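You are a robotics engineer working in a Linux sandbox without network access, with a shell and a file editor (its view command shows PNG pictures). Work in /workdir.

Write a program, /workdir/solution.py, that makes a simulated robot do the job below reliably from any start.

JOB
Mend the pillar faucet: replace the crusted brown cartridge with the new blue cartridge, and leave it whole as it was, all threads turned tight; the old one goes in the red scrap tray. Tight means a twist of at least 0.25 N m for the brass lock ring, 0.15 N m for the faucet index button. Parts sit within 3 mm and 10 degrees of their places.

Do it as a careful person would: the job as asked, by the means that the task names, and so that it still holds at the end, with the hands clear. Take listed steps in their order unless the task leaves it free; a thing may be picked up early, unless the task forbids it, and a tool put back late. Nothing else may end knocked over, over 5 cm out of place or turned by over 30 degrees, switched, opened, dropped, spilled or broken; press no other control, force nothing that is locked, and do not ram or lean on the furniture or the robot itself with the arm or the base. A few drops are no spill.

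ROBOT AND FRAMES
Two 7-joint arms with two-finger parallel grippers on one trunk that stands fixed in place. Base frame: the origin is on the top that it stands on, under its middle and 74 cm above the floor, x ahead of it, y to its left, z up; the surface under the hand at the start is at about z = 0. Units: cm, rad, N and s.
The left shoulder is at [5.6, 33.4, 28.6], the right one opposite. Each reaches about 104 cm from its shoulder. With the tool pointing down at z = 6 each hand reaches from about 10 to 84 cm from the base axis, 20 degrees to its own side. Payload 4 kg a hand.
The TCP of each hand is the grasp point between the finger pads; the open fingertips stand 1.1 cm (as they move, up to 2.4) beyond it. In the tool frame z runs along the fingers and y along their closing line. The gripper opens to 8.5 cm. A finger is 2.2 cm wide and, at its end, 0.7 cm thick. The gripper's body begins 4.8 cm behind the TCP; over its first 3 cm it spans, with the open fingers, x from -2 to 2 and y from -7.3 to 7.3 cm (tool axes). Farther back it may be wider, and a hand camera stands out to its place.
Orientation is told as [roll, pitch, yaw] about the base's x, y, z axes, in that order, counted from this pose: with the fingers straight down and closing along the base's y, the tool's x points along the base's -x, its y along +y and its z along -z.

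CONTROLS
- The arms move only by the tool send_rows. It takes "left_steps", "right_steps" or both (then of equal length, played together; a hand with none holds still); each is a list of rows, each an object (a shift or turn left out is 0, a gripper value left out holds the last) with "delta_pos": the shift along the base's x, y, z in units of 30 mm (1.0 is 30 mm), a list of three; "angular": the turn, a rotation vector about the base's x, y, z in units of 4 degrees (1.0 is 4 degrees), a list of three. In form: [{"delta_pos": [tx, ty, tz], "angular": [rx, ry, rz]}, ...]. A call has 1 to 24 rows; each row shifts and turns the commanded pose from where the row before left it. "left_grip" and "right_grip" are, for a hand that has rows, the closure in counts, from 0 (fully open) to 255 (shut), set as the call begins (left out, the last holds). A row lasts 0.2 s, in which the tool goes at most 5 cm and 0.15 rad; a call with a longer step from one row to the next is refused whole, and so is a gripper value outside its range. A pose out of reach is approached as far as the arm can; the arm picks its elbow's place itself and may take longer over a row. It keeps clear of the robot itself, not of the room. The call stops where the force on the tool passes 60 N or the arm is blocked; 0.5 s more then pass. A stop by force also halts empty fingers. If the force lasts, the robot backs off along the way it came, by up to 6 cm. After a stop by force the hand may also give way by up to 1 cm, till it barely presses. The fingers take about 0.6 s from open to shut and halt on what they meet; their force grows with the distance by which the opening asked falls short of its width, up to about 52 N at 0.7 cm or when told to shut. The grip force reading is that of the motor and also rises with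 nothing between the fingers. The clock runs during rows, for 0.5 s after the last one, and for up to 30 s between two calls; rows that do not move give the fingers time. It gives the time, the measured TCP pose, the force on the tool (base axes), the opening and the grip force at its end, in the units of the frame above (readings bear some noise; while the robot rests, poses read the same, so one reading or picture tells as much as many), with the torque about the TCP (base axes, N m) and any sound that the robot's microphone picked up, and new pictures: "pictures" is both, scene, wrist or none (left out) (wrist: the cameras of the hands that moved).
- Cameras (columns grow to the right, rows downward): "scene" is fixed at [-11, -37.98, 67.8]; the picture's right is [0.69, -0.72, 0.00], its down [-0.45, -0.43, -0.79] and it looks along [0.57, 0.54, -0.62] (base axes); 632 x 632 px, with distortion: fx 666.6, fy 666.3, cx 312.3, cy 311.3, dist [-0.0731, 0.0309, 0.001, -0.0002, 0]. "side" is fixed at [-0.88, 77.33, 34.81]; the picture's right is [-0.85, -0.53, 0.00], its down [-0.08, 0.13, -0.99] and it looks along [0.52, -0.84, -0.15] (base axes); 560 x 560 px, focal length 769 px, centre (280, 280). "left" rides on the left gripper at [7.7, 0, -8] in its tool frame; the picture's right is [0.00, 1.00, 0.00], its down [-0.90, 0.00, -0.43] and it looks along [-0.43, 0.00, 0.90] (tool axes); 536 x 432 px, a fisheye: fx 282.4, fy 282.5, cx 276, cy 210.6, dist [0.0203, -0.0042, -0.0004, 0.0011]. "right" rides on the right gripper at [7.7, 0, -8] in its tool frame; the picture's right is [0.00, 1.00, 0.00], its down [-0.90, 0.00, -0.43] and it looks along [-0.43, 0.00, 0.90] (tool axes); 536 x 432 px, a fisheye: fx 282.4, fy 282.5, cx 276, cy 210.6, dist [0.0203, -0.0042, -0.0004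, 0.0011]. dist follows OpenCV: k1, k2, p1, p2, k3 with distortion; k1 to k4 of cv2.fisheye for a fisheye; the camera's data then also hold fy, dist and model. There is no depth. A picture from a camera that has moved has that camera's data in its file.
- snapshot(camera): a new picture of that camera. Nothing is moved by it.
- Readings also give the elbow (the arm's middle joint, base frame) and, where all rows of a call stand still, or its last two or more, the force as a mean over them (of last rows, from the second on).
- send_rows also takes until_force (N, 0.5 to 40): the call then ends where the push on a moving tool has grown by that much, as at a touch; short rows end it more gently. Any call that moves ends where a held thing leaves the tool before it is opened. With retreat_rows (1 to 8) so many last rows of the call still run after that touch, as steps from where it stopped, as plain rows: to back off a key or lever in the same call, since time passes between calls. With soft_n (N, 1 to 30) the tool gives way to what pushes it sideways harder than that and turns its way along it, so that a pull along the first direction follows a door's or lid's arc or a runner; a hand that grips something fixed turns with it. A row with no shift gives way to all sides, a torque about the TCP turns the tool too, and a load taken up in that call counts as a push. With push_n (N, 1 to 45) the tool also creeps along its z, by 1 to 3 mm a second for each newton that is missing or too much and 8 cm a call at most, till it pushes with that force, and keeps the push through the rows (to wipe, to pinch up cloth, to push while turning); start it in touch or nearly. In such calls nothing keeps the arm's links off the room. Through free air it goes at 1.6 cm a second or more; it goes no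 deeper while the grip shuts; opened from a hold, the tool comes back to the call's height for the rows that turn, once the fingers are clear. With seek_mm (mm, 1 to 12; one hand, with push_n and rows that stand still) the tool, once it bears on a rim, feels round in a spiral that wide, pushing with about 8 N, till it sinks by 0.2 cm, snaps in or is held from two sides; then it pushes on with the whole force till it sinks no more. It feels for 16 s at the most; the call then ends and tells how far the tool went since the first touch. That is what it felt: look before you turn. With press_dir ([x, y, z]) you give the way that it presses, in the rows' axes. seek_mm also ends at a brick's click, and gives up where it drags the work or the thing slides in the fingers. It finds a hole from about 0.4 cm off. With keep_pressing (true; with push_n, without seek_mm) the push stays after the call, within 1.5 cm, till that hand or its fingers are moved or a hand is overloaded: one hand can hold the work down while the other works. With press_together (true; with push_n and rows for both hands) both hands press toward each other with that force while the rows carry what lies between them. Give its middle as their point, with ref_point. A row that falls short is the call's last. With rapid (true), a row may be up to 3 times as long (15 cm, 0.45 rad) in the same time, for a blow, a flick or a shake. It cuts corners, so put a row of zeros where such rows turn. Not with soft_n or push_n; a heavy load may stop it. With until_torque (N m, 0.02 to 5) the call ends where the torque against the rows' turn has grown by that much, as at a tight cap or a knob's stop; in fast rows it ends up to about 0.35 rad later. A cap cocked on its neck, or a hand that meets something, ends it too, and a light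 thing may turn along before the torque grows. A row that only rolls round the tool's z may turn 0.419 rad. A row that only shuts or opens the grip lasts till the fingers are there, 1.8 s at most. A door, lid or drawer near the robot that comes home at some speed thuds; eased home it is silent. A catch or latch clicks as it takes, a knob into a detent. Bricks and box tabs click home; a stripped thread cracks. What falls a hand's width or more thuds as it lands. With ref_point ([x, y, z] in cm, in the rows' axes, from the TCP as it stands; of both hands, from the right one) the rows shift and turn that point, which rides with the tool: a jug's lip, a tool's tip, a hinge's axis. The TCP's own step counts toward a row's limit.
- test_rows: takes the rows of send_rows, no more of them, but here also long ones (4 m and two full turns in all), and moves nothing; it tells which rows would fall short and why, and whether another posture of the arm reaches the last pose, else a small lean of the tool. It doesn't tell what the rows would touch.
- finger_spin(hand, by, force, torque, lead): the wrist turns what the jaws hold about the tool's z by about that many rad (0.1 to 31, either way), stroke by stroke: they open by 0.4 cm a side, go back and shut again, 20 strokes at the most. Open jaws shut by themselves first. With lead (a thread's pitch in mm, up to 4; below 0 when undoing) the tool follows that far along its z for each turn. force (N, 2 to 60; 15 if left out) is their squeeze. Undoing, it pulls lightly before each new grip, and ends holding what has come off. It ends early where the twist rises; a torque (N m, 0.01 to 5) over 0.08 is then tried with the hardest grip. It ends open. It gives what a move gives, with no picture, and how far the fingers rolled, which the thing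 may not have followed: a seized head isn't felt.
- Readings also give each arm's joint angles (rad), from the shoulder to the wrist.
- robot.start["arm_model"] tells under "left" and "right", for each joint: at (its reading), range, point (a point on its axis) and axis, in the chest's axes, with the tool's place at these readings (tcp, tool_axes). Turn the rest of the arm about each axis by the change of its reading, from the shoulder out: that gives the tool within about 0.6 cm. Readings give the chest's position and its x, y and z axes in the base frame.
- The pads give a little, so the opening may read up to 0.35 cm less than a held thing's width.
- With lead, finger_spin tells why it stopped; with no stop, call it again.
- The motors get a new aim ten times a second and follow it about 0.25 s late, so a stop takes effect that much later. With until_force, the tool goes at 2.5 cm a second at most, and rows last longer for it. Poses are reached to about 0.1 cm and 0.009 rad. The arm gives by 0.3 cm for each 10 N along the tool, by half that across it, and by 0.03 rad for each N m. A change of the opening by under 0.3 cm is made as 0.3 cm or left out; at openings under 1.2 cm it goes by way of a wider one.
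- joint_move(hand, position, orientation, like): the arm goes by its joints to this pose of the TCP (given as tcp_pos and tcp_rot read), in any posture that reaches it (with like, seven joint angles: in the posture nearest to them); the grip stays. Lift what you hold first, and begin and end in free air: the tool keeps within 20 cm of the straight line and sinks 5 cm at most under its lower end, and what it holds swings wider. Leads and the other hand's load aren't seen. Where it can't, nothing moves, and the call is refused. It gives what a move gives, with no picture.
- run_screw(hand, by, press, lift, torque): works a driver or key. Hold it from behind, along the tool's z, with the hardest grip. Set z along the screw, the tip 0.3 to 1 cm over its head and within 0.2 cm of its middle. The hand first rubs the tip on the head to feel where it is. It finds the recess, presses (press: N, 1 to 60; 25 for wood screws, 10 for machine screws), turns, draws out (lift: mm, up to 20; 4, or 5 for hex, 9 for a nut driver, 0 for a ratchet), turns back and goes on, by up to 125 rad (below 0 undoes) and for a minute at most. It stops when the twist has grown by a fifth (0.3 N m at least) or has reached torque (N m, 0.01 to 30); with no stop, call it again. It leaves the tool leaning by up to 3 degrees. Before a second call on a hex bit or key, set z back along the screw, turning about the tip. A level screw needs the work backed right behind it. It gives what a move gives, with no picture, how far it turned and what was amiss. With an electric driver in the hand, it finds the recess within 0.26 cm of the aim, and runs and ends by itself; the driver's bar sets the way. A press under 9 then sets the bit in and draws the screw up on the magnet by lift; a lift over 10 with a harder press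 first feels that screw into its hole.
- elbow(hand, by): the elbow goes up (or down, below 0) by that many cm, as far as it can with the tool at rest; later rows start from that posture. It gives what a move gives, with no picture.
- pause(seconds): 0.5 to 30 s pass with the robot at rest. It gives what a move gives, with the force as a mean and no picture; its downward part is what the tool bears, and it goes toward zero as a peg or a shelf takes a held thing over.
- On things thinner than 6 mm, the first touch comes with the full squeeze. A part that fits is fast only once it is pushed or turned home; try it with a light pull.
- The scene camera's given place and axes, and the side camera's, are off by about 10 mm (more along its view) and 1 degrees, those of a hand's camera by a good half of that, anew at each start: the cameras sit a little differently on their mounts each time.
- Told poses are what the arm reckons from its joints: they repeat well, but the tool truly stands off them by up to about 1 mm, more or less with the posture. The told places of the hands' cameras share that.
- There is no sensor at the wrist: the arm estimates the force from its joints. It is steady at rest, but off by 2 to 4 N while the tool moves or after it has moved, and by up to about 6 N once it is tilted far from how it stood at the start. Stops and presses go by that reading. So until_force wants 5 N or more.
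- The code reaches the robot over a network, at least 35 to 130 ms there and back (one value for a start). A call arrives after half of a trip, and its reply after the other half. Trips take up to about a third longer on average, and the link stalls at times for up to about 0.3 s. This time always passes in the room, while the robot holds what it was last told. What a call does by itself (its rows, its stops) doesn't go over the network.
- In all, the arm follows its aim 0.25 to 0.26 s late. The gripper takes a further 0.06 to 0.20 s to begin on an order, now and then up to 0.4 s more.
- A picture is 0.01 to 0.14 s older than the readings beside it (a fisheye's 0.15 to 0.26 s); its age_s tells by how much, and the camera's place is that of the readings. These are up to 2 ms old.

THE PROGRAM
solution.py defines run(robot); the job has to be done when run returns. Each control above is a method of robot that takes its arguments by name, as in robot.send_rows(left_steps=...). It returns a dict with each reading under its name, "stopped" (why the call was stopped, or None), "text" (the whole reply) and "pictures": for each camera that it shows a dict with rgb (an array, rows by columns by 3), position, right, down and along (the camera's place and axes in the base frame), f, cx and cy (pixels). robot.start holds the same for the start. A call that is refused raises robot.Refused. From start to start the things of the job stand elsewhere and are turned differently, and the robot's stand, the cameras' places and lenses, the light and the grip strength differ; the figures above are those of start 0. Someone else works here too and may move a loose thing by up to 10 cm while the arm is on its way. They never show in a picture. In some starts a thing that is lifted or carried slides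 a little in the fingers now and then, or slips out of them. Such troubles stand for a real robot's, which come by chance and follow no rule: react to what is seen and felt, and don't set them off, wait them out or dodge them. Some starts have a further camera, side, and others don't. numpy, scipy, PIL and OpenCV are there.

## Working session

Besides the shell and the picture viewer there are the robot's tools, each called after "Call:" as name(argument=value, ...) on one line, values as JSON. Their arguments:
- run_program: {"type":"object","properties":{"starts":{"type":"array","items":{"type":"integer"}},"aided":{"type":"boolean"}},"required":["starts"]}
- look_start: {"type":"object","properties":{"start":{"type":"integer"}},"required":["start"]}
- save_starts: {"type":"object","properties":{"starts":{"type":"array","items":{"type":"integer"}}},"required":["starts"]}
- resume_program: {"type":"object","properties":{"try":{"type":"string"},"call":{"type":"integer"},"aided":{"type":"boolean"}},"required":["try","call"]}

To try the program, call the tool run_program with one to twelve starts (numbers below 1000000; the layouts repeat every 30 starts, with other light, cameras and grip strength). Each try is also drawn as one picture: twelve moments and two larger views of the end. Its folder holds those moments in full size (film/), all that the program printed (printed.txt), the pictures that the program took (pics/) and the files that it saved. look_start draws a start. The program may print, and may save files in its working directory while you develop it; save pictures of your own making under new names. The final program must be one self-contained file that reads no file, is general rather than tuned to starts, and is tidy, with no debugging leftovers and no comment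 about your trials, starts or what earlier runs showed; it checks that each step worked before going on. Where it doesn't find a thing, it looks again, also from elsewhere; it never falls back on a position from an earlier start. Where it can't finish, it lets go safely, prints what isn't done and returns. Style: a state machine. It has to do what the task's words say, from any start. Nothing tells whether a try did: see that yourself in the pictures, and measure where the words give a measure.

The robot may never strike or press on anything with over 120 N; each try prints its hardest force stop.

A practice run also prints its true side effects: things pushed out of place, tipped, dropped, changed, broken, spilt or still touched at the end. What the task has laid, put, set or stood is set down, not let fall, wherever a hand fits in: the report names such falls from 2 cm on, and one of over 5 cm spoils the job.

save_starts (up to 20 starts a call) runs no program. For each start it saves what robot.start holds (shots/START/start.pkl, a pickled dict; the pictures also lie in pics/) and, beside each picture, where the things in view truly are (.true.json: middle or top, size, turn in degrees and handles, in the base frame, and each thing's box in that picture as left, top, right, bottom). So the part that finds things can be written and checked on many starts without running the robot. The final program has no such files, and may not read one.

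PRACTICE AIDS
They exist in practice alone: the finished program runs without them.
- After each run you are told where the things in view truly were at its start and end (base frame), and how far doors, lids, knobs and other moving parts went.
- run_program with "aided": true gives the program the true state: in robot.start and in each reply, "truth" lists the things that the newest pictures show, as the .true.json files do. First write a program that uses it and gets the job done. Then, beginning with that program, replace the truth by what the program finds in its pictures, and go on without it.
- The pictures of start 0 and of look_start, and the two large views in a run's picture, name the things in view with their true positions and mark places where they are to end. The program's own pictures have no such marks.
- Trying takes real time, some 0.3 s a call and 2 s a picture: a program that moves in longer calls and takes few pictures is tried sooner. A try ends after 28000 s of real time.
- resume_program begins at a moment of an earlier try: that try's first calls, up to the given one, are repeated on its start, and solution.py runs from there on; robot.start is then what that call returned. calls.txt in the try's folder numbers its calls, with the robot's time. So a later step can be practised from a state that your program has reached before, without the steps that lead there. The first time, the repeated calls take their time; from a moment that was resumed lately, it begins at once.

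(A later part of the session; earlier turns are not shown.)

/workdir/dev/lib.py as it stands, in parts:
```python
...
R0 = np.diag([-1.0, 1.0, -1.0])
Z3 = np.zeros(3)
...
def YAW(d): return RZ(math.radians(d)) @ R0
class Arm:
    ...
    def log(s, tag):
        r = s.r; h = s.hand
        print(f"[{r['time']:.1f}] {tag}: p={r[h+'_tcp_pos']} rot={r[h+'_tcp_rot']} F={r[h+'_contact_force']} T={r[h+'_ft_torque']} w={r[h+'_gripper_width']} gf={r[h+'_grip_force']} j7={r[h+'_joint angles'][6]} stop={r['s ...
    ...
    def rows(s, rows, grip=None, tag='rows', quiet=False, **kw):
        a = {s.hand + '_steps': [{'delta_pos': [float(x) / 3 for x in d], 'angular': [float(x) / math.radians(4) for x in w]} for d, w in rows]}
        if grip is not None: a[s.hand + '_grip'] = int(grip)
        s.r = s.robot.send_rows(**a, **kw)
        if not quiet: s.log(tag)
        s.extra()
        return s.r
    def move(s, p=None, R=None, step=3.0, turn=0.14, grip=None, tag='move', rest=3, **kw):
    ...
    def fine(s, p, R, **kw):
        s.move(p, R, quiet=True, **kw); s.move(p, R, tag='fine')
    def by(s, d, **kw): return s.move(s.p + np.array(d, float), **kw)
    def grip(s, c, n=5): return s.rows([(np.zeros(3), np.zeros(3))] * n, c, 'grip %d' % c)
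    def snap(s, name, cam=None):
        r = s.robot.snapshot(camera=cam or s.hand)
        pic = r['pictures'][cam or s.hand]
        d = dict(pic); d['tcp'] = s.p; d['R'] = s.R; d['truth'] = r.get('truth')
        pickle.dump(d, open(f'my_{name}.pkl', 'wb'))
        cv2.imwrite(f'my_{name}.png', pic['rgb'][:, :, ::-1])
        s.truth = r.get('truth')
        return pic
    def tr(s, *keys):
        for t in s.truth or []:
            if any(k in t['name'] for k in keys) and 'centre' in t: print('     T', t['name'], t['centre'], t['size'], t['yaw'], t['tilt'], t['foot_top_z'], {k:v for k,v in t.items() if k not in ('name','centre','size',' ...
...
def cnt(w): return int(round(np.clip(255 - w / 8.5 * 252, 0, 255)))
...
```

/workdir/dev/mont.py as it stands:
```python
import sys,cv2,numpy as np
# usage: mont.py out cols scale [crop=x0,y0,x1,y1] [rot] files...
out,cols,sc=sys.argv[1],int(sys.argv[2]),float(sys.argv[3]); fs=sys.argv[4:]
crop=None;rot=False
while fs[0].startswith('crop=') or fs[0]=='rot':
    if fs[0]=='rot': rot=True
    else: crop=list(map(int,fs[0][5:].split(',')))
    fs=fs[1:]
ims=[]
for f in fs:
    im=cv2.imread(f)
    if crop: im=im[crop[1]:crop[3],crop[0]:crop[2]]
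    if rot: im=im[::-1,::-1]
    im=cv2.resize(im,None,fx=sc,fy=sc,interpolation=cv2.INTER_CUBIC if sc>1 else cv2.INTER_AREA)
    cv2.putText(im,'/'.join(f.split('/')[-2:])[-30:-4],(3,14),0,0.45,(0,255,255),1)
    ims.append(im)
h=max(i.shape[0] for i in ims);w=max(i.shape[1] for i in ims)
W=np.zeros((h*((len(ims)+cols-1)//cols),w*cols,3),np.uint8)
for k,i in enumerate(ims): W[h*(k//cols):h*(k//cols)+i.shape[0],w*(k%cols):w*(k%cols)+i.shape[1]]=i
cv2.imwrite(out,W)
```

```bash
cd /workdir; cat > dev/e1.py <<'E'
def down(a, z, R, xy):
    a.move([xy[0], xy[1], z + 0.6], R)
    a.by([0,0,-1.2], step=0.08, until_force=5, rest=0)
def run(robot):
    a = Arm(robot, 'right')
    F = np.array([37.9, 6.5, 0])
    a.move([28, 22, 21], R0)
    down(a, 3.55, R0, (28,22)); a.grip(cnt(4)); a.by([0,0,3]); a.snap('pb'); a.tr('button')
    a.move([28, 22, 21], R0)
    R = YAW(-6+45)
    a.move([F[0], F[1], 19], R, grip=cnt(6.5)); a.snap('h0')
    a.fine([F[0], F[1], 14.4], R); a.snap('h1')
    a.grip(cnt(2)); a.snap('h2'); a.snap('h2s','side'); a.tr('handle')
    for i in range(4):
        a.by([0,0,0.8], step=0.2)
    a.by([0,0,2]); a.snap('h3'); a.snap('h3s','side'); a.tr('handle', 'crust', 'shroud')
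    a.move([38, 29, 21], R)
    down(a, 3.3, R, (38,29)); a.grip(cnt(6.5)); a.by([0,0,3]); a.snap('ph'); a.tr('handle')
    a.move([38, 29, 21], R)
    R = YAW(-6)
    a.move([F[0], F[1], 19], R, grip=0); a.snap('s0')
    a.fine([F[0], F[1], 11.3], R); a.snap('s1')
    a.grip(cnt(4.6)); a.snap('s2'); a.snap('s2s','side'); a.tr('shroud')
    for i in range(4):
        a.by([0,0,0.5], step=0.2)
    a.snap('s3'); a.snap('s3s','side'); a.tr('ring', 'crust', 'shroud', 'pillar')
E
cat dev/lib.py dev/e1.py > solution.py
```

```text
(no output)
```

Call:
resume_program(try="runs/005_start0", call=42, aided=true)

```text
start 0: the program ran to its end; ended at 292 s after 43 calls; force stops 0; side effects: tp bell is still touched; picture: runs/006_start0/film.png
truly, at the start (base frame, cm): pillar faucet on its stone block middle [38.1, 8.5, 5.4], turned -96.0 degrees; new blue cartridge middle [26.8, 4.0, 4.8], turned -163.0 degrees; cross handle middle [37.9, 6.5, 12.8], turned -96.0 degrees; faucet bell shroud middle [37.9, 6.5, 10.3], turned -96.0 degrees; faucet index button middle [37.9, 6.5, 14.4], turned -96.0 degrees; red scrap tray top [30.7, -9.4, 1.2], turned -90.0 degrees; faucet leaflet middle [61.1, 4.5, 13.3], turned -92.0 degrees; red scrap tray middle [30.7, -9.4, 2.0], turned -90.0 degrees; grey work board middle [34.2, 7.6, 0.4], turned -90.0 degrees; left sliding door middle [80.0, 7.0, 29.5], slid to 51.9 (shut 0.0, open 51.9)
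truly, at the end (base frame, cm): pillar faucet on its stone block middle [38.0, 8.2, 5.4], turned -96.0 degrees; new blue cartridge middle [26.8, 4.0, 4.8], turned -163.0 degrees; cross handle middle [38.0, 22.2, 1.7], turned -96.0 degrees; faucet bell shroud middle [37.7, 6.2, 10.3], turned -96.0 degrees; faucet index button middle [27.9, 22.0, 1.5], turned -51.0 degrees; crusted brown cartridge middle [37.7, 6.2, 10.7], turned -96.0 degrees; red scrap tray top [30.7, -9.4, 1.2], turned -90.0 degrees; grey work board middle [34.2, 7.6, 0.4], turned -90.0 degrees; red scrap tray middle [30.7, -9.4, 2.0], turned -90.0 degrees; faucet leaflet middle [61.1, 4.5, 13.3], turned -92.0 degrees; left sliding door middle [80.0, 7.0, 29.5], slid to 51.9 (shut 0.0, open 51.9)
truly, parts that move: left sliding door slides from 0 (shut) to 519 (open) mm: 519 at the start, 519 to 519 on the way, 519 at the end
ght hand out of reach, approached as far as the arm can: row 1 (row 1: the arm would meet the other arm; short by 1.3 cm and 0.0 rad)
[273.1] move: p=[37.99 22.16 18.13] rot=[0.0 -0.002 0.684] F=[0.8 1.3 1.1] T=[-0.16 0.05 0.14] w=3.81 gf=51.8 j7=2.475 stop=None
[275.1] grip 62: p=[37.98 22.16 18.13] rot=[0.0 -0.002 0.684] F=[0.8 1.3 1.7] T=[-0.17 0.05 0.13] w=6.51 gf=0.0 j7=2.475 stop=None
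     | heard: thud
[275.9] move: p=[37.95 22.18 19.25] rot=[0.0 -0.002 0.684] F=[1.3 1.8 1.2] T=[-0.17 0.13 0.04] w=6.47 gf=0.1 j7=2.484 stop=None
     | right hand out of reach, approached as far as the arm can: row 1 (row 1: the arm would meet the other arm; short by 1.9 cm and 0.0 rad)
     T cross handle [38.0, 22.2, 1.7] [5.8, 5.8, 1.8] -96.0 0 [0.8, 2.7] 
[276.8] move: p=[37.96 22.2 19.28] rot=[0.0 -0.002 0.684] F=[1.0 1.7 1.3] T=[-0.12 0.07 0.01] w=6.51 gf=0.2 j7=2.484 stop=None
     | right hand out of reach, approached as far as the arm can: row 1 (row 1: the arm would meet the other arm; short by 2.3 cm and 0.0 rad)
[279.1] move: p=[37.87 6.44 19.01] rot=[0.002 -0.004 -0.107] F=[0.5 -0.8 2.0] T=[0.2 0.02 0.09] w=8.5 gf=0.1 j7=1.759 stop=None
[282.4] fine: p=[37.98 6.48 11.24] rot=[0.002 0.009 -0.107] F=[-0.3 0.8 0.3] T=[-0.09 -0.01 0.2] w=8.5 gf=0.0 j7=1.707 stop=None
[284.4] grip 119: p=[37.98 6.51 11.27] rot=[0.002 0.007 -0.107] F=[-0.5 0.9 0.6] T=[-0.1 -0.03 0.18] w=5.08 gf=30.3 j7=1.707 stop=None
     T faucet bell shroud [37.9, 6.5, 10.3] [5.1, 5.1, 3.0] -96.0 0 [8.8, 11.8] 
[286.4] move: p=[37.99 6.5 11.27] rot=[0.002 0.009 -0.107] F=[1.2 3.7 -9.9] T=[-0.04 -0.11 0.19] w=5.08 gf=29.7 j7=1.709 stop=None
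[288.2] move: p=[37.87 6.39 11.66] rot=[-0.002 0.009 -0.105] F=[-2.2 -1.1 -14.3] T=[0.03 0.12 0.22] w=5.08 gf=30.5 j7=1.712 stop=None
[289.9] move: p=[37.93 6.42 12.14] rot=[0.0 0.007 -0.105] F=[-1.9 -0.6 -15.2] T=[-0.11 0.06 0.22] w=5.08 gf=29.8 j7=1.716 stop=None
[291.7] move: p=[38.11 6.7 13.96] rot=[0.009 -0.002 -0.105] F=[0.6 0.7 2.7] T=[-0.06 0.14 0.28] w=4.41 gf=0.2 j7=1.726 stop=stopped in row 5 (right hand): the held thing left the tool; the commanded pose is now the measured one
     | stopped in row 5 (right hand): the held thing left the tool; the commanded pose is now the measured one
     T pillar faucet on its stone block [38.0, 8.2, 5.4] [17.0, 12.4, 9.2] -96.0 0 [0.8, 10.0] 
     T faucet bell shroud [37.7, 6.2, 10.3] [5.1, 5.1, 3.0] -96.0 0 [8.8, 11.8] 
     T crusted brown cartridge [37.7, 6.2, 10.7] [3.3, 3.0, 7.9] -96.0 0 [6.8, 14.7]
```

```bash
cd /workdir; r=$(ls -d runs/* | tail -1); echo $r; cut -c1-190 $r/printed.txt | grep -v '^     | stopped' | head -36; tail -1 $r/calls.txt
```

```text
runs/006_start0
[238.1] move: p=[28.04 21.99 21.12] rot=[0.005 -0.004 0.002] F=[-0.1 -0.6 1.7] T=[0.15 0.01 0.3] w=2.55 gf=51.3 j7=1.648 stop=None
[240.5] move: p=[27.97 21.99 4.09] rot=[-0.003 0.003 0.002] F=[0.5 -0.3 0.5] T=[0.06 0.1 0.29] w=2.55 gf=51.6 j7=1.559 stop=None
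[243.4] move: p=[28.01 22.02 3.54] rot=[-0.003 0.003 0.002] F=[1.2 0.3 1.8] T=[-0.03 0.21 0.24] w=2.55 gf=51.9 j7=1.559 stop=stopped in row 12 (right hand): the force on the tool changed by 
[245.2] grip 136: p=[28.02 22.02 3.53] rot=[-0.003 0.003 0.002] F=[1.1 0.1 1.2] T=[-0.01 0.2 0.25] w=3.95 gf=0.0 j7=1.559 stop=None
[246.6] move: p=[28.03 21.98 6.5] rot=[-0.003 0.003 0.002] F=[0.6 0.9 1.0] T=[-0.16 0.04 -0.05] w=3.95 gf=0.0 j7=1.573 stop=None
     T faucet index button [27.9, 22.0, 1.5] [2.6, 2.6, 1.4] -51.0 0 [0.8, 2.2] 
[248.9] move: p=[27.95 22.0 21.01] rot=[-0.003 0.003 0.002] F=[1.5 0.5 2.2] T=[-0.01 0.28 0.13] w=3.95 gf=0.1 j7=1.655 stop=None
[251.4] move: p=[37.93 6.52 19.0] rot=[0.002 -0.001 0.677] F=[-0.1 1.5 1.9] T=[-0.25 0.04 0.2] w=6.44 gf=0.0 j7=2.454 stop=None
[254.5] fine: p=[37.91 6.53 14.36] rot=[0.0 0.0 0.676] F=[-0.8 0.6 1.8] T=[0.02 0.0 0.22] w=6.44 gf=0.1 j7=2.414 stop=None
[256.5] grip 196: p=[37.92 6.53 14.39] rot=[0.0 0.0 0.676] F=[-0.7 0.5 2.4] T=[0.02 -0.03 0.21] w=3.81 gf=51.7 j7=2.414 stop=None
     T cross handle [37.9, 6.5, 12.8] [5.8, 5.8, 1.8] -96.0 0 [11.9, 13.7] 
[258.9] move: p=[37.89 6.48 15.18] rot=[0.0 0.0 0.676] F=[0.1 0.9 -0.1] T=[0.1 0.0 0.15] w=3.81 gf=51.9 j7=2.419 stop=None
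[261.1] move: p=[37.88 6.47 16.01] rot=[0.0 0.0 0.676] F=[-0.1 0.7 -0.5] T=[0.02 0.07 0.09] w=3.81 gf=51.4 j7=2.428 stop=None
[263.2] move: p=[37.95 6.52 16.84] rot=[0.0 0.0 0.676] F=[-0.9 1.2 -0.8] T=[-0.05 -0.25 -0.05] w=3.81 gf=51.5 j7=2.436 stop=None
[265.4] move: p=[37.88 6.51 17.63] rot=[0.0 0.0 0.676] F=[0.5 0.8 -0.8] T=[-0.09 0.01 0.11] w=3.81 gf=52.3 j7=2.44 stop=None
[266.8] move: p=[37.88 6.47 19.65] rot=[0.0 0.0 0.676] F=[0.0 0.3 -1.6] T=[0.12 0.06 0.09] w=3.81 gf=51.9 j7=2.459 stop=None
     T cross handle [37.9, 6.5, 18.1] [5.8, 5.8, 1.8] -96.0 0 [17.1, 19.0] 
     T faucet bell shroud [37.9, 6.5, 10.3] [5.1, 5.1, 3.0] -96.0 0 [8.8, 11.8] 
     T crusted brown cartridge [37.9, 6.5, 10.7] [3.3, 3.0, 7.9] -96.0 0 [6.8, 14.7] 
[268.8] move: p=[38.02 21.72 20.44] rot=[0.0 -0.002 0.684] F=[0.3 0.3 1.2] T=[-0.09 0.03 0.1] w=3.81 gf=51.5 j7=2.489 stop=None
     | right hand out of reach, approached as far as the arm can: row 6 (row 6: the arm would meet the other arm; short by 1.8 cm and 0.0 rad)
[269.6] move: p=[37.96 22.19 19.45] rot=[0.0 -0.002 0.684] F=[0.9 1.8 1.3] T=[-0.36 0.1 0.11] w=3.81 gf=51.7 j7=2.484 stop=None
     | right hand out of reach, approached as far as the arm can: row 1 (row 1: the arm would meet the other arm; short by 1.3 cm and 0.0 rad)
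[273.1] move: p=[37.99 22.16 18.13] rot=[0.0 -0.002 0.684] F=[0.8 1.3 1.1] T=[-0.16 0.05 0.14] w=3.81 gf=51.8 j7=2.475 stop=None
[275.1] grip 62: p=[37.98 22.16 18.13] rot=[0.0 -0.002 0.684] F=[0.8 1.3 1.7] T=[-0.17 0.05 0.13] w=6.51 gf=0.0 j7=2.475 stop=None
     | heard: thud
[275.9] move: p=[37.95 22.18 19.25] rot=[0.0 -0.002 0.684] F=[1.3 1.8 1.2] T=[-0.17 0.13 0.04] w=6.47 gf=0.1 j7=2.484 stop=None
     | right hand out of reach, approached as far as the arm can: row 1 (row 1: the arm would meet the other arm; short by 1.9 cm and 0.0 rad)
     T cross handle [38.0, 22.2, 1.7] [5.8, 5.8, 1.8] -96.0 0 [0.8, 2.7] 
[276.8] move: p=[37.96 22.2 19.28] rot=[0.0 -0.002 0.684] F=[1.0 1.7 1.3] T=[-0.12 0.07 0.01] w=6.51 gf=0.2 j7=2.484 stop=None
     | right hand out of reach, approached as far as the arm can: row 1 (row 1: the arm would meet the other arm; short by 2.3 cm and 0.0 rad)
[279.1] move: p=[37.87 6.44 19.01] rot=[0.002 -0.004 -0.107] F=[0.5 -0.8 2.0] T=[0.2 0.02 0.09] w=8.5 gf=0.1 j7=1.759 stop=None
[282.4] fine: p=[37.98 6.48 11.24] rot=[0.002 0.009 -0.107] F=[-0.3 0.8 0.3] T=[-0.09 -0.01 0.2] w=8.5 gf=0.0 j7=1.707 stop=None
[284.4] grip 119: p=[37.98 6.51 11.27] rot=[0.002 0.007 -0.107] F=[-0.5 0.9 0.6] T=[-0.1 -0.03 0.18] w=5.08 gf=30.3 j7=1.707 stop=None
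     T faucet bell shroud [37.9, 6.5, 10.3] [5.1, 5.1, 3.0] -96.0 0 [8.8, 11.8] 
[286.4] move: p=[37.99 6.5 11.27] rot=[0.002 0.009 -0.107] F=[1.2 3.7 -9.9] T=[-0.04 -0.11 0.19] w=5.08 gf=29.7 j7=1.709 stop=None
85 291.9 s snapshot
```

```bash
cd /workdir; cat >> dev/lib.py <<'E'
def tilted(az, tilt, side=1):
    az, tilt = math.radians(az), math.radians(tilt)
    z = -np.array([math.sin(tilt) * math.cos(az), math.sin(tilt) * math.sin(az), math.cos(tilt)])
    x = side * np.array([-math.sin(az), math.cos(az), 0])
    return np.column_stack([x, np.cross(z, x), z])
def test(a, p, R):
    d = np.array(p) - a.p; w = Rot.from_matrix(R @ a.R.T).as_rotvec()
    r = a.robot.test_rows(**{a.hand + '_steps': [{'delta_pos': list(d / 3), 'angular': list(w / math.radians(4))}]})
    return r
def down(a, z, R, xy):
    a.move([xy[0], xy[1], z + 0.6], R)
    assert np.linalg.norm(a.p - [xy[0], xy[1], z + 0.6]) < 0.5
    a.by([0,0,-1.2], step=0.08, until_force=5, rest=0)
E
cat > dev/e1.py <<'E'
def run(robot):
    a = Arm(robot, 'right'); b = Arm(robot, 'left')
    F = np.array([37.9, 6.5, 0])
    b.move([38, 58, 35], R0)
    a.move([26, 20, 21], R0)
    down(a, 3.55, R0, (26,20)); a.grip(cnt(4)); a.by([0,0,3]); a.snap('pb'); a.tr('button')
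    a.move([26, 20, 21], R0)
    R = YAW(-6+45)
    a.move([F[0], F[1], 19], R, grip=cnt(6.5)); a.snap('h0')
    a.fine([F[0], F[1], 14.4], R); 
    a.grip(cnt(2)); a.snap('h2'); a.tr('handle')
    a.by([0,0,5.2], step=0.4); a.snap('h3')
    a.move([26, 29, 21], R)
    down(a, 3.3, R, (26,29)); a.grip(cnt(6.5)); a.by([0,0,3]); a.snap('ph'); a.tr('handle')
    a.move([26, 29, 21], R)
    R = YAW(44-180+180)
    a.move([F[0], F[1], 19], R, grip=0); a.snap('s0')
    a.fine([F[0], F[1], 11.1], R); a.snap('s1')
    a.grip(255); a.snap('s2')
    az = 44
    u = np.array([math.cos(math.radians(az)), math.sin(math.radians(az)), 0])
    b.move([45, 40, 30], tilted(az, 45), grip=255)
    for side in (1, -1):
      for tilt in (30, 35, 40, 45, 50, 55):
        RL = tilted(az, tilt, side)
        tip = F + 4.6 * u + [0, 0, 3.2]
        p = tip - 2.37 * RL[:, 2]
        q = p - 12 * RL[:, 2]
        d = q - b.p; w = Rot.from_matrix(RL @ b.R.T).as_rotvec()
        r = robot.test_rows(left_steps=[{'delta_pos': list(d / 3), 'angular': list(w / math.radians(4))}, {'delta_pos': list((p - q) / 3)}])
        print(side, tilt, {k: v for k, v in r.items() if k in ('text', 'stopped')} if tilt != 30 else r)
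    a.snap('sc', 'scene')
E
cat dev/lib.py dev/e1.py > solution.py
```

```text
(no output)
```

Call:
resume_program(try="runs/005_start0", call=42, aided=true)

```text
start 0: the program ran to its end; ended at 289 s after 44 calls; force stops 0; side effects: tp bell is still touched; picture: runs/007_start0/film.png
truly, at the start (base frame, cm): pillar faucet on its stone block middle [38.1, 8.5, 5.4], turned -96.0 degrees; new blue cartridge middle [26.8, 4.0, 4.8], turned -163.0 degrees; cross handle middle [37.9, 6.5, 12.8], turned -96.0 degrees; faucet bell shroud middle [37.9, 6.5, 10.3], turned -96.0 degrees; faucet index button middle [37.9, 6.5, 14.4], turned -96.0 degrees; red scrap tray top [30.7, -9.4, 1.2], turned -90.0 degrees; faucet leaflet middle [61.1, 4.5, 13.3], turned -92.0 degrees; red scrap tray middle [30.7, -9.4, 2.0], turned -90.0 degrees; grey work board middle [34.2, 7.6, 0.4], turned -90.0 degrees; left sliding door middle [80.0, 7.0, 29.5], slid to 51.9 (shut 0.0, open 51.9)
truly, at the end (base frame, cm): pillar faucet on its stone block middle [38.1, 8.5, 5.4], turned -96.0 degrees; new blue cartridge middle [26.8, 4.0, 4.8], turned -163.0 degrees; cross handle middle [26.0, 29.0, 1.7], turned -96.0 degrees; faucet bell shroud middle [37.9, 6.5, 10.3], turned -96.0 degrees; faucet index button middle [25.9, 20.0, 1.5], turned -51.0 degrees; crusted brown cartridge middle [37.9, 6.5, 10.7], turned -96.0 degrees; red scrap tray top [30.7, -9.4, 1.2], turned -90.0 degrees; grey work board middle [34.2, 7.6, 0.4], turned -90.0 degrees; red scrap tray middle [30.7, -9.4, 2.0], turned -90.0 degrees; faucet leaflet middle [61.1, 4.5, 13.3], turned -92.0 degrees
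truly, parts that move: left sliding door slides from 0 (shut) to 519 (open) mm: 519 at the start, 519 to 519 on the way, 519 at the end
'top': [30.7, -9.4, 1.2], 'size': [9.0, 12.0], 'yaw': -90.0}, {'name': 'grey work board', 'centre': [34.2, 7.6, 0.4], 'size': [53.0, 27.0, 0.8], 'yaw': -90.0, 'tilt': 0, 'foot_top_z': [0.0, 0.8]}, {'name': 'red scrap tray', 'centre': [30.7, -9.4, 2.0], 'size': [10.0, 13.0, 2.4], 'yaw': -90.0, 'tilt': 0, 'foot_top_z': [0.8, 3.2]}, {'name': 'faucet leaflet', 'centre': [61.1, 4.5, 13.3], 'size': [42.0, 19.3, 26.5], 'yaw': -92.0, 'tilt': 0, 'foot_top_z': [0.0, 26.5]}], 'pictures': {}}
1 35 {'stopped': None, 'text': 'every row is in reach'}
1 40 {'stopped': None, 'text': 'every row is in reach'}
1 45 {'stopped': None, 'text': 'every row is in reach'}
1 50 {'stopped': None, 'text': 'every row is in reach'}
1 55 {'stopped': None, 'text': 'every row is in reach'}
-1 30 {'stopped': None, 'text': 'every row is in reach', 'every row is in reach': '', 'truth': [{'name': 'pillar faucet on its stone block', 'centre': [38.1, 8.5, 5.4], 'size': [17.0, 12.4, 9.2], 'yaw': -96.0, 'tilt': 0, 'foot_top_z': [0.8, 10.0]}, {'name': 'new blue cartridge', 'centre': [26.8, 4.0, 4.8], 'size': [3.3, 3.0, 7.9], 'yaw': -163.0, 'tilt': 0, 'foot_top_z': [0.8, 8.7]}, {'name': 'cross handle', 'centre': [26.0, 29.0, 1.7], 'size': [5.8, 5.8, 1.8], 'yaw': -96.0, 'tilt': 0, 'foot_top_z': [0.8, 2.7]}, {'name': 'faucet bell shroud', 'centre': [37.9, 6.5, 10.3], 'size': [5.1, 5.1, 3.0], 'yaw': -96.0, 'tilt': 0, 'foot_top_z': [8.8, 11.8]}, {'name': 'faucet index button', 'centre': [25.9, 20.0, 1.5], 'size': [2.6, 2.6, 1.4], 'yaw': -51.0, 'tilt': 0, 'foot_top_z': [0.8, 2.2]}, {'name': 'crusted brown cartridge', 'centre': [37.9, 6.5, 10.7], 'size': [3.3, 3.0, 7.9], 'yaw': -96.0, 'tilt':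 0, 'foot_top_z': [6.8, 14.7]}, {'name': 'red scrap tray', 'top': [30.7, -9.4, 1.2], 'size': [9.0, 12.0], 'yaw': -90.0}, {'name': 'grey work board', 'centre': [34.2, 7.6, 0.4], 'size': [53.0, 27.0, 0.8], 'yaw': -90.0, 'tilt': 0, 'foot_top_z': [0.0, 0.8]}, {'name': 'red scrap tray', 'centre': [30.7, -9.4, 2.0], 'size': [10.0, 13.0, 2.4], 'yaw': -90.0, 'tilt': 0, 'foot_top_z': [0.8, 3.2]}, {'name': 'faucet leaflet', 'centre': [61.1, 4.5, 13.3], 'size': [42.0, 19.3, 26.5], 'yaw': -92.0, 'tilt': 0, 'foot_top_z': [0.0, 26.5]}], 'pictures': {}}
-1 35 {'stopped': None, 'text': 'every row is in reach'}
-1 40 {'stopped': None, 'text': 'every row is in reach'}
-1 45 {'stopped': None, 'text': 'every row is in reach'}
-1 50 {'stopped': None, 'text': 'every row is in reach'}
-1 55 {'stopped': None, 'text': 'every row is in reach'}
```

```bash
cd /workdir; r=$(ls -d runs/* | tail -1); echo $r; tail -13 $r/printed.txt | cut -c1-420; tail -1 $r/calls.txt
```

```text
runs/007_start0
     | left hand out of reach, approached as far as the arm can: row 5 (row 5: joint 6, 7 at its end (1 is at the shoulder); short by 2.2 cm and 0.14 rad)
1 30 {'stopped': None, 'text': 'every row is in reach', 'every row is in reach': '', 'truth': [{'name': 'pillar faucet on its stone block', 'centre': [38.1, 8.5, 5.4], 'size': [17.0, 12.4, 9.2], 'yaw': -96.0, 'tilt': 0, 'foot_top_z': [0.8, 10.0]}, {'name': 'new blue cartridge', 'centre': [26.8, 4.0, 4.8], 'size': [3.3, 3.0, 7.9], 'yaw': -163.0, 'tilt': 0, 'foot_top_z': [0.8, 8.7]}, {'name': 'cross handle', 'centre': 
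1 35 {'stopped': None, 'text': 'every row is in reach'}
1 40 {'stopped': None, 'text': 'every row is in reach'}
1 45 {'stopped': None, 'text': 'every row is in reach'}
1 50 {'stopped': None, 'text': 'every row is in reach'}
1 55 {'stopped': None, 'text': 'every row is in reach'}
-1 30 {'stopped': None, 'text': 'every row is in reach', 'every row is in reach': '', 'truth': [{'name': 'pillar faucet on its stone block', 'centre': [38.1, 8.5, 5.4], 'size': [17.0, 12.4, 9.2], 'yaw': -96.0, 'tilt': 0, 'foot_top_z': [0.8, 10.0]}, {'name': 'new blue cartridge', 'centre': [26.8, 4.0, 4.8], 'size': [3.3, 3.0, 7.9], 'yaw': -163.0, 'tilt': 0, 'foot_top_z': [0.8, 8.7]}, {'name': 'cross handle', 'centre':
-1 35 {'stopped': None, 'text': 'every row is in reach'}
-1 40 {'stopped': None, 'text': 'every row is in reach'}
-1 45 {'stopped': None, 'text': 'every row is in reach'}
-1 50 {'stopped': None, 'text': 'every row is in reach'}
-1 55 {'stopped': None, 'text': 'every row is in reach'}
86 288.8 s snapshot
```

```bash
cd /workdir; cat > dev/e1.py <<'E'
def run(robot):
    a = Arm(robot, 'right'); b = Arm(robot, 'left')
    F = np.array([37.9, 6.5, 0])
    az = 44
    u = np.array([math.cos(math.radians(az)), math.sin(math.radians(az)), 0])
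    RL = tilted(az, 42, -1)
    tip = F + 4.6 * u + [0, 0, 4.0]
    p = tip - 2.37 * RL[:, 2]
    b.move([45, 40, 30], YAW(60))
    b.move(p - 14 * RL[:, 2], RL)
    b.move(p, RL, step=1.5); b.snap('l0'); b.snap('l0s', 'side')
    b.by([0,0,-2], step=0.1, until_force=6, rest=0)
    b.rows([(Z3, Z3)] * 10, push_n=25, press_dir=[0, 0, -1], keep_pressing=True); b.snap('l1s', 'side'); b.snap('l1c', 'scene')
    for i in range(14):
        a.rows([(np.array([0,0,0.15]), Z3)] + [(Z3, Z3)] * 3); b.r = a.r; b.log('   left')
        if a.r['stopped']: break
    a.snap('s3'); a.snap('s3s','side'); a.tr('ring', 'crust', 'shroud', 'pillar')
E
cat dev/lib.py dev/e1.py > solution.py
```

```text
(no output)
```

Call:
resume_program(try="runs/007_start0", call=86, aided=true)

```text
start 0: the program ran to its end; ended at 321 s after 25 calls; force stops 0; side effects: tp bell is still touched; picture: runs/008_start0/film.png
truly, at the start (base frame, cm): pillar faucet on its stone block middle [38.1, 8.5, 5.4], turned -96.0 degrees; new blue cartridge middle [26.8, 4.0, 4.8], turned -163.0 degrees; cross handle middle [37.9, 6.5, 12.8], turned -96.0 degrees; faucet bell shroud middle [37.9, 6.5, 10.3], turned -96.0 degrees; faucet index button middle [37.9, 6.5, 14.4], turned -96.0 degrees; red scrap tray top [30.7, -9.4, 1.2], turned -90.0 degrees; faucet leaflet middle [61.1, 4.5, 13.3], turned -92.0 degrees; red scrap tray middle [30.7, -9.4, 2.0], turned -90.0 degrees; grey work board middle [34.2, 7.6, 0.4], turned -90.0 degrees; left sliding door middle [80.0, 7.0, 29.5], slid to 51.9 (shut 0.0, open 51.9)
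truly, at the end (base frame, cm): pillar faucet on its stone block middle [38.1, 8.4, 5.4], turned -96.0 degrees; new blue cartridge middle [26.8, 4.0, 4.8], turned -163.0 degrees; cross handle middle [26.0, 29.0, 1.7], turned -96.0 degrees; brass lock ring middle [37.9, 6.4, 9.9], turned -96.0 degrees; faucet bell shroud middle [37.9, 6.5, 12.4], turned -97.0 degrees; faucet index button middle [25.9, 20.0, 1.5], turned -51.0 degrees; crusted brown cartridge middle [37.9, 6.4, 10.7], turned -96.0 degrees; red scrap tray top [30.7, -9.4, 1.2], turned -90.0 degrees; grey work board middle [34.2, 7.6, 0.4], turned -90.0 degrees; red scrap tray middle [30.7, -9.4, 2.0], turned -90.0 degrees; faucet leaflet middle [61.1, 4.5, 13.3], turned -92.0 degrees; left sliding door middle [80.0, 7.0, 29.5], slid to 51.9 (shut 0.0, open 51.9)
truly, parts that move: left sliding door slides from 0 (shut) to 519 (open) mm: 519 at the start, 519 to 519 on the way, 519 at the end
ress of base, trunk or arm so far: 52 N
     | stops so far: 3
[314.2]    left: p=[47.54 23.8 19.87] rot=[0.508 0.089 1.984] F=[-2.1 -1.3 -2.0] T=[0.42 -0.36 0.0] w=0.0 gf=41.9 j7=0.714 stop=None
[315.6] rows: p=[37.93 6.46 12.78] rot=[0.002 0.0 0.77] F=[-2.1 -2.3 -0.7] T=[-0.09 -0.06 0.02] w=5.04 gf=50.7 j7=2.478 stop=None
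     | the left wrist leant on something, up to 6 N
     | hardest press of base, trunk or arm so far: 52 N
     | stops so far: 3
[315.6]    left: p=[47.54 23.8 19.87] rot=[0.508 0.089 1.984] F=[-2.2 -1.4 -2.0] T=[0.42 -0.37 0.0] w=0.0 gf=41.6 j7=0.714 stop=None
[317.1] rows: p=[38.01 6.61 13.11] rot=[0.003 0.0 0.77] F=[0.7 -0.2 4.4] T=[-0.2 0.03 0.07] w=5.04 gf=51.5 j7=2.484 stop=None
     | the left wrist leant on something, up to 6 N
     | hardest press of base, trunk or arm so far: 52 N
     | stops so far: 3
[317.1]    left: p=[47.54 23.8 19.87] rot=[0.508 0.089 1.984] F=[-2.0 -1.2 -2.1] T=[0.39 -0.33 0.01] w=0.0 gf=41.7 j7=0.714 stop=None
[318.5] rows: p=[37.93 6.56 13.1] rot=[0.002 0.002 0.77] F=[1.3 1.4 4.0] T=[-0.12 -0.02 0.09] w=5.04 gf=50.9 j7=2.484 stop=None
     | the left wrist leant on something, up to 6 N
     | hardest press of base, trunk or arm so far: 52 N
     | stops so far: 3
[318.5]    left: p=[47.54 23.8 19.87] rot=[0.508 0.089 1.984] F=[-1.9 -1.2 -2.1] T=[0.39 -0.32 0.0] w=0.0 gf=41.7 j7=0.714 stop=None
[319.9] rows: p=[37.95 6.5 13.04] rot=[0.002 0.003 0.77] F=[0.6 0.2 1.1] T=[-0.09 -0.02 0.13] w=5.04 gf=51.5 j7=2.484 stop=None
     | the left wrist leant on something, up to 6 N
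     | hardest press of base, trunk or arm so far: 52 N
     | stops so far: 3
[319.9]    left: p=[47.54 23.8 19.87] rot=[0.508 0.089 1.984] F=[-1.8 -1.3 -2.0] T=[0.4 -0.32 -0.01] w=0.0 gf=41.7 j7=0.714 stop=None
[321.3] rows: p=[37.92 6.53 13.23] rot=[0.004 0.003 0.77] F=[0.4 1.1 0.7] T=[-0.25 -0.03 0.12] w=5.04 gf=51.0 j7=2.485 stop=None
     | the left wrist leant on something, up to 6 N
     | hardest press of base, trunk or arm so far: 52 N
     | stops so far: 3
[321.3]    left: p=[47.54 23.8 19.87] rot=[0.508 0.089 1.984] F=[-2.0 -1.2 -2.0] T=[0.38 -0.35 0.0] w=0.0 gf=41.5 j7=0.714 stop=None
     T pillar faucet on its stone block [38.1, 8.4, 5.4] [17.0, 12.4, 9.2] -96.0 0 [0.8, 10.0] 
     T brass lock ring [37.9, 6.4, 9.9] [4.5, 4.5, 1.8] -96.0 0 [9.0, 10.8] 
     T faucet bell shroud [37.9, 6.5, 12.4] [5.1, 5.1, 3.0] -97.0 0 [10.9, 13.9] 
     T crusted brown cartridge [37.9, 6.4, 10.7] [3.3, 3.0, 7.9] -96.0 0 [6.8, 14.7]
```

```bash
cd /workdir; r=$(ls -d runs/* | tail -1); echo $r; head -24 $r/printed.txt | cut -c1-190; tail -1 $r/calls.txt;  python3 dev/mont.py v/a.png 3 1 $r/my_l1s.png $r/my_l1c.png $r/my_l0.png $r/my_s3.png $r/my_s3s.png runs/007_start0/my_s0.png
```

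```text
runs/008_start0
[292.2] move: p=[44.94 39.96 30.01] rot=[0.002 0.003 1.04] F=[-0.8 -0.5 -0.7] T=[0.18 -0.23 -0.12] w=0.0 gf=41.7 j7=1.648 stop=None
[294.6] move: p=[47.48 24.57 20.93] rot=[0.529 0.084 1.965] F=[0.3 -0.3 -2.0] T=[0.13 -0.07 -0.06] w=0.0 gf=41.7 j7=0.73 stop=stopped in row 10 (left hand): the arm was blocked (hand on some
     | the left wrist leant on something, up to 54 N
     | hardest press of base, trunk or arm so far: 50 N
     | stops so far: 1
     | stopped in row 10 (left hand): the arm was blocked (hand on something outside); the commanded pose is now the measured one
[295.6] move: p=[47.29 24.01 20.67] rot=[0.534 0.078 1.985] F=[0.9 -0.4 -1.7] T=[0.15 0.06 -0.12] w=0.0 gf=41.5 j7=0.707 stop=stopped in row 3 (left hand): the arm was blocked; the commanded
     | the left wrist leant on something, up to 32 N
     | hardest press of base, trunk or arm so far: 50 N
     | stops so far: 2
     | stopped in row 3 (left hand): the arm was blocked; the commanded pose is now the measured one
[300.2] move: p=[47.25 23.96 20.18] rot=[0.523 0.079 1.979] F=[0.0 -1.3 -2.2] T=[0.26 -0.16 -0.2] w=0.0 gf=41.4 j7=0.71 stop=stopped in row 20 (left hand): the force on the tool changed by a
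     | the left wrist leant on something, up to 53 N
     | hardest press of base, trunk or arm so far: 52 N
     | stops so far: 2
     | stopped in row 20 (left hand): the force on the tool changed by as much as was asked; the commanded pose now lies on the row's line, as far along as the tool got
[301.6] rows: p=[47.56 23.81 19.89] rot=[0.508 0.089 1.984] F=[-2.4 -1.0 -1.9] T=[0.37 -0.38 0.04] w=0.0 gf=41.4 j7=0.714 stop=stopped in row 4 (left hand): the arm was blocked (hand on some
     | the left wrist leant on something, up to 56 N
     | hardest press of base, trunk or arm so far: 52 N
     | stops so far: 3
     | stopped in row 4 (left hand): the arm was blocked (hand on something outside); the commanded pose is now the measured one
[303.2] rows: p=[37.91 6.49 11.19] rot=[0.004 0.004 0.77] F=[0.2 1.8 -0.6] T=[-0.16 -0.03 0.24] w=5.04 gf=51.7 j7=2.466 stop=None
     | the left wrist leant on something, up to 7 N
     | hardest press of base, trunk or arm so far: 52 N
111 321.4 s snapshot
```

View /workdir/v/a.png

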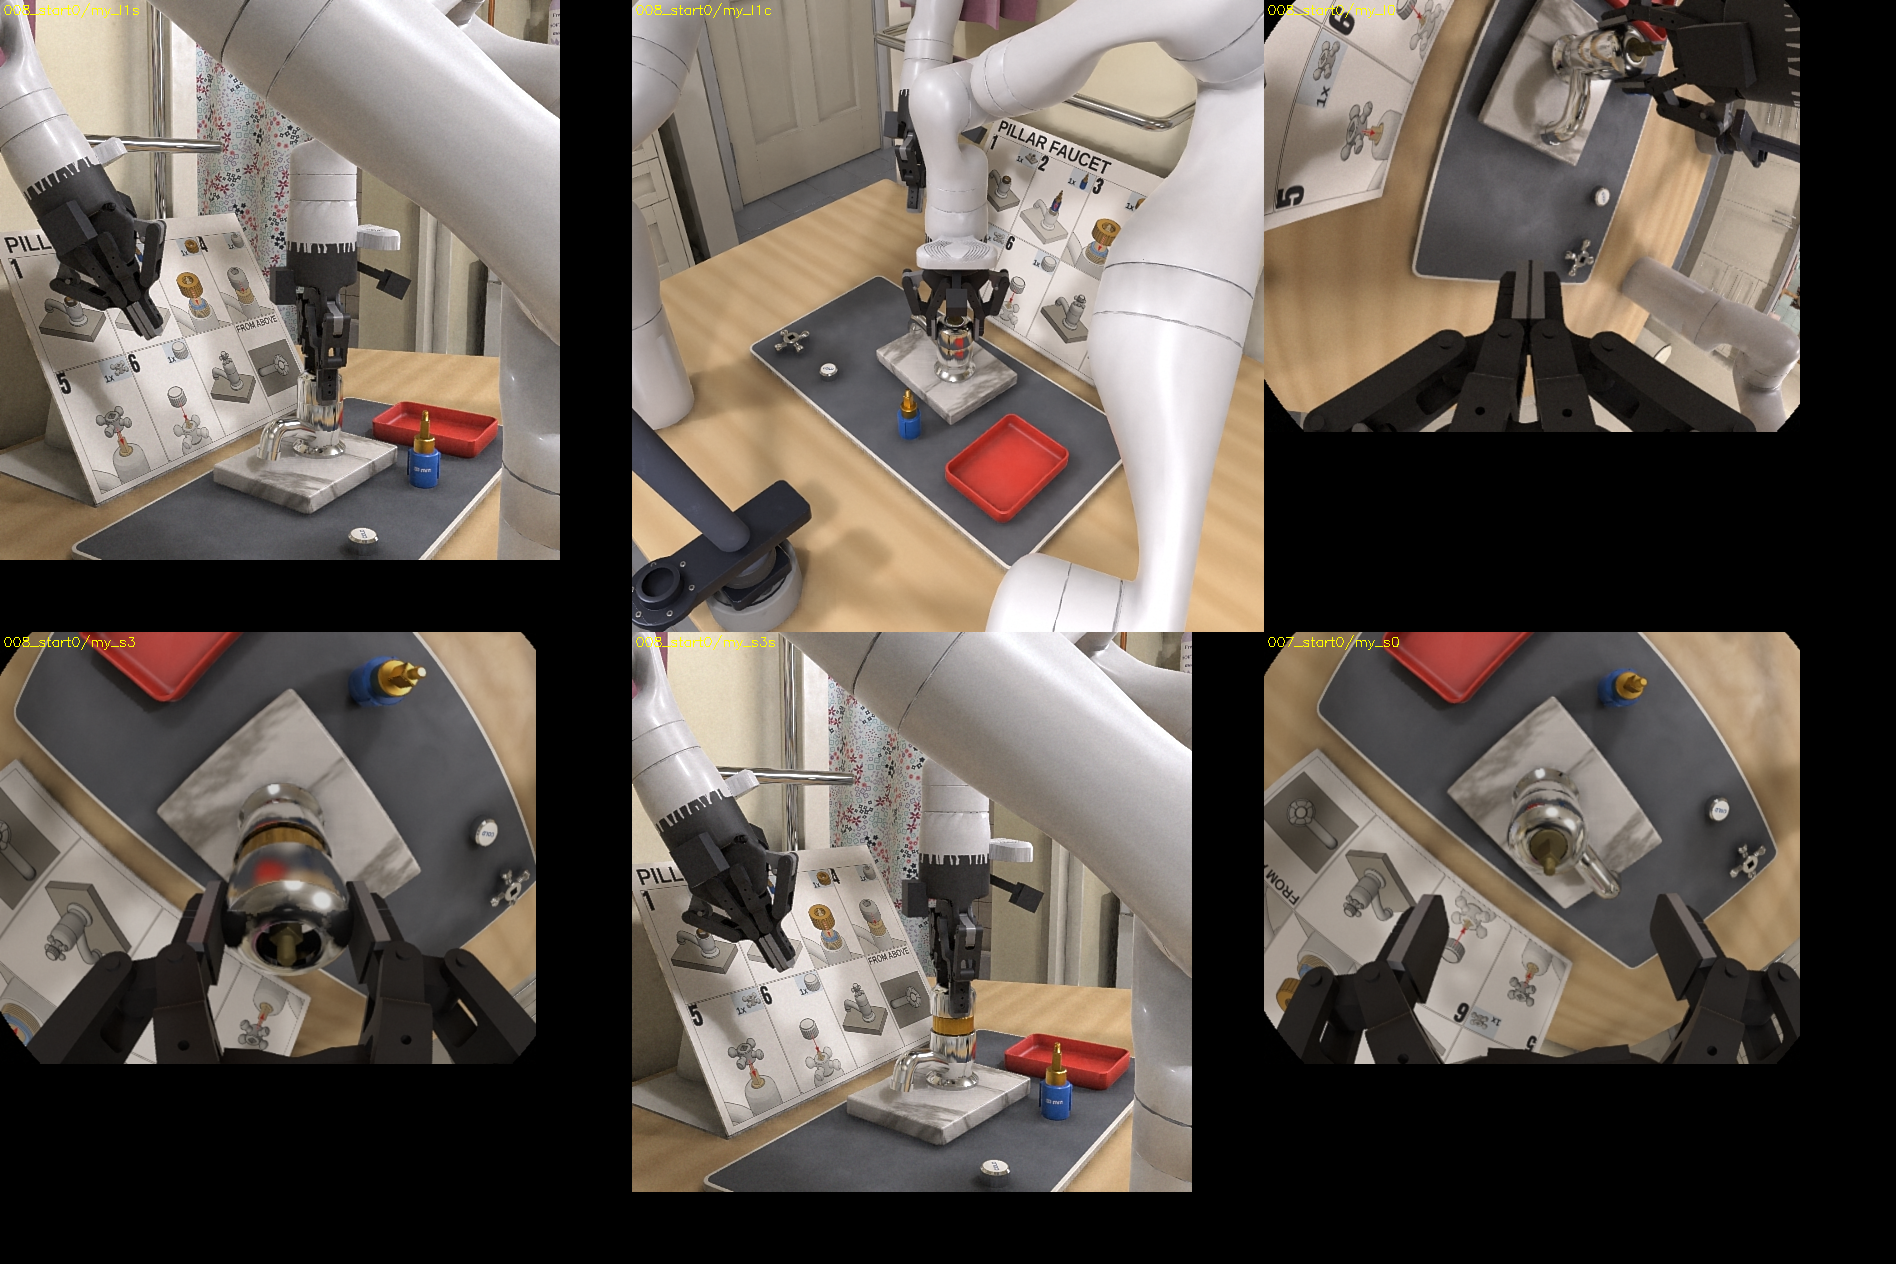

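```bash
cd /workdir; r=$(ls -d runs/* | tail -1); grep ' rows: p=\[3' $r/printed.txt | cut -c1-170;  grep -A6 'grip 255' runs/007_start0/printed.txt | cut -c1-170 | head -3; python3 dev/mont.py v/a.png 2 4 crop=250,330,400,480 runs/006_start0/my_s2s.png runs/006_start0/my_s3s.png $r/my_l1s.png $r/my_s3s.png
```

```text
[303.2] rows: p=[37.91 6.49 11.19] rot=[0.004 0.004 0.77] F=[0.2 1.8 -0.6] T=[-0.16 -0.03 0.24] w=5.04 gf=51.7 j7=2.466 stop=None
[304.6] rows: p=[37.91 6.49 11.19] rot=[0.004 0.004 0.77] F=[0.3 2.0 -3.7] T=[-0.15 -0.04 0.25] w=5.04 gf=52.1 j7=2.466 stop=None
[306.0] rows: p=[37.92 6.49 11.19] rot=[0.005 0.004 0.771] F=[0.9 2.6 -9.9] T=[-0.1 -0.01 0.3] w=5.04 gf=51.4 j7=2.47 stop=None
[307.4] rows: p=[37.91 6.48 11.19] rot=[0.005 0.004 0.771] F=[0.9 2.4 -12.6] T=[-0.09 -0.01 0.29] w=5.04 gf=51.2 j7=2.47 stop=None
[308.7] rows: p=[37.86 6.47 11.23] rot=[0.002 0.007 0.768] F=[0.6 2.3 -14.8] T=[-0.3 0.1 0.21] w=5.04 gf=52.2 j7=2.466 stop=None
[310.1] rows: p=[37.89 6.44 12.23] rot=[0.0 0.004 0.768] F=[-2.3 -4.0 -1.3] T=[-0.28 -0.04 0.11] w=5.04 gf=51.2 j7=2.473 stop=None
[311.5] rows: p=[37.89 6.44 12.25] rot=[0.002 0.004 0.768] F=[-2.9 -3.4 -2.2] T=[-0.25 -0.04 0.1] w=5.04 gf=50.8 j7=2.475 stop=None
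[312.8] rows: p=[37.9 6.45 12.4] rot=[0.002 0.004 0.77] F=[-2.5 -3.3 -2.3] T=[-0.21 -0.01 0.09] w=5.04 gf=51.2 j7=2.477 stop=None
[314.2] rows: p=[37.95 6.46 12.68] rot=[0.002 0.004 0.77] F=[-2.8 -3.5 -1.0] T=[-0.1 0.0 0.05] w=5.04 gf=51.0 j7=2.48 stop=None
[315.6] rows: p=[37.93 6.46 12.78] rot=[0.002 0.0 0.77] F=[-2.1 -2.3 -0.7] T=[-0.09 -0.06 0.02] w=5.04 gf=50.7 j7=2.478 stop=None
[317.1] rows: p=[38.01 6.61 13.11] rot=[0.003 0.0 0.77] F=[0.7 -0.2 4.4] T=[-0.2 0.03 0.07] w=5.04 gf=51.5 j7=2.484 stop=None
[318.5] rows: p=[37.93 6.56 13.1] rot=[0.002 0.002 0.77] F=[1.3 1.4 4.0] T=[-0.12 -0.02 0.09] w=5.04 gf=50.9 j7=2.484 stop=None
[319.9] rows: p=[37.95 6.5 13.04] rot=[0.002 0.003 0.77] F=[0.6 0.2 1.1] T=[-0.09 -0.02 0.13] w=5.04 gf=51.5 j7=2.484 stop=None
[321.3] rows: p=[37.92 6.53 13.23] rot=[0.004 0.003 0.77] F=[0.4 1.1 0.7] T=[-0.25 -0.03 0.12] w=5.04 gf=51.0 j7=2.485 stop=None
[286.1] grip 255: p=[37.92 6.52 11.19] rot=[0.004 0.004 0.77] F=[-0.5 0.8 4.7] T=[-0.17 -0.02 0.23] w=5.04 gf=51.8 j7=2.466 stop=None
[287.8] move: p=[41.59 48.77 32.35] rot=[-0.402 0.08 -0.402] F=[-0.8 0.2 -1.1] T=[0.13 -0.42 0.0] w=0.0 gf=40.9 j7=3.06 stop=None
     | left hand out of reach, approached as far as the arm can: row 5 (row 5: joint 6, 7 at its end (1 is at the shoulder); short by 2.2 cm and 0.14 rad)
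```

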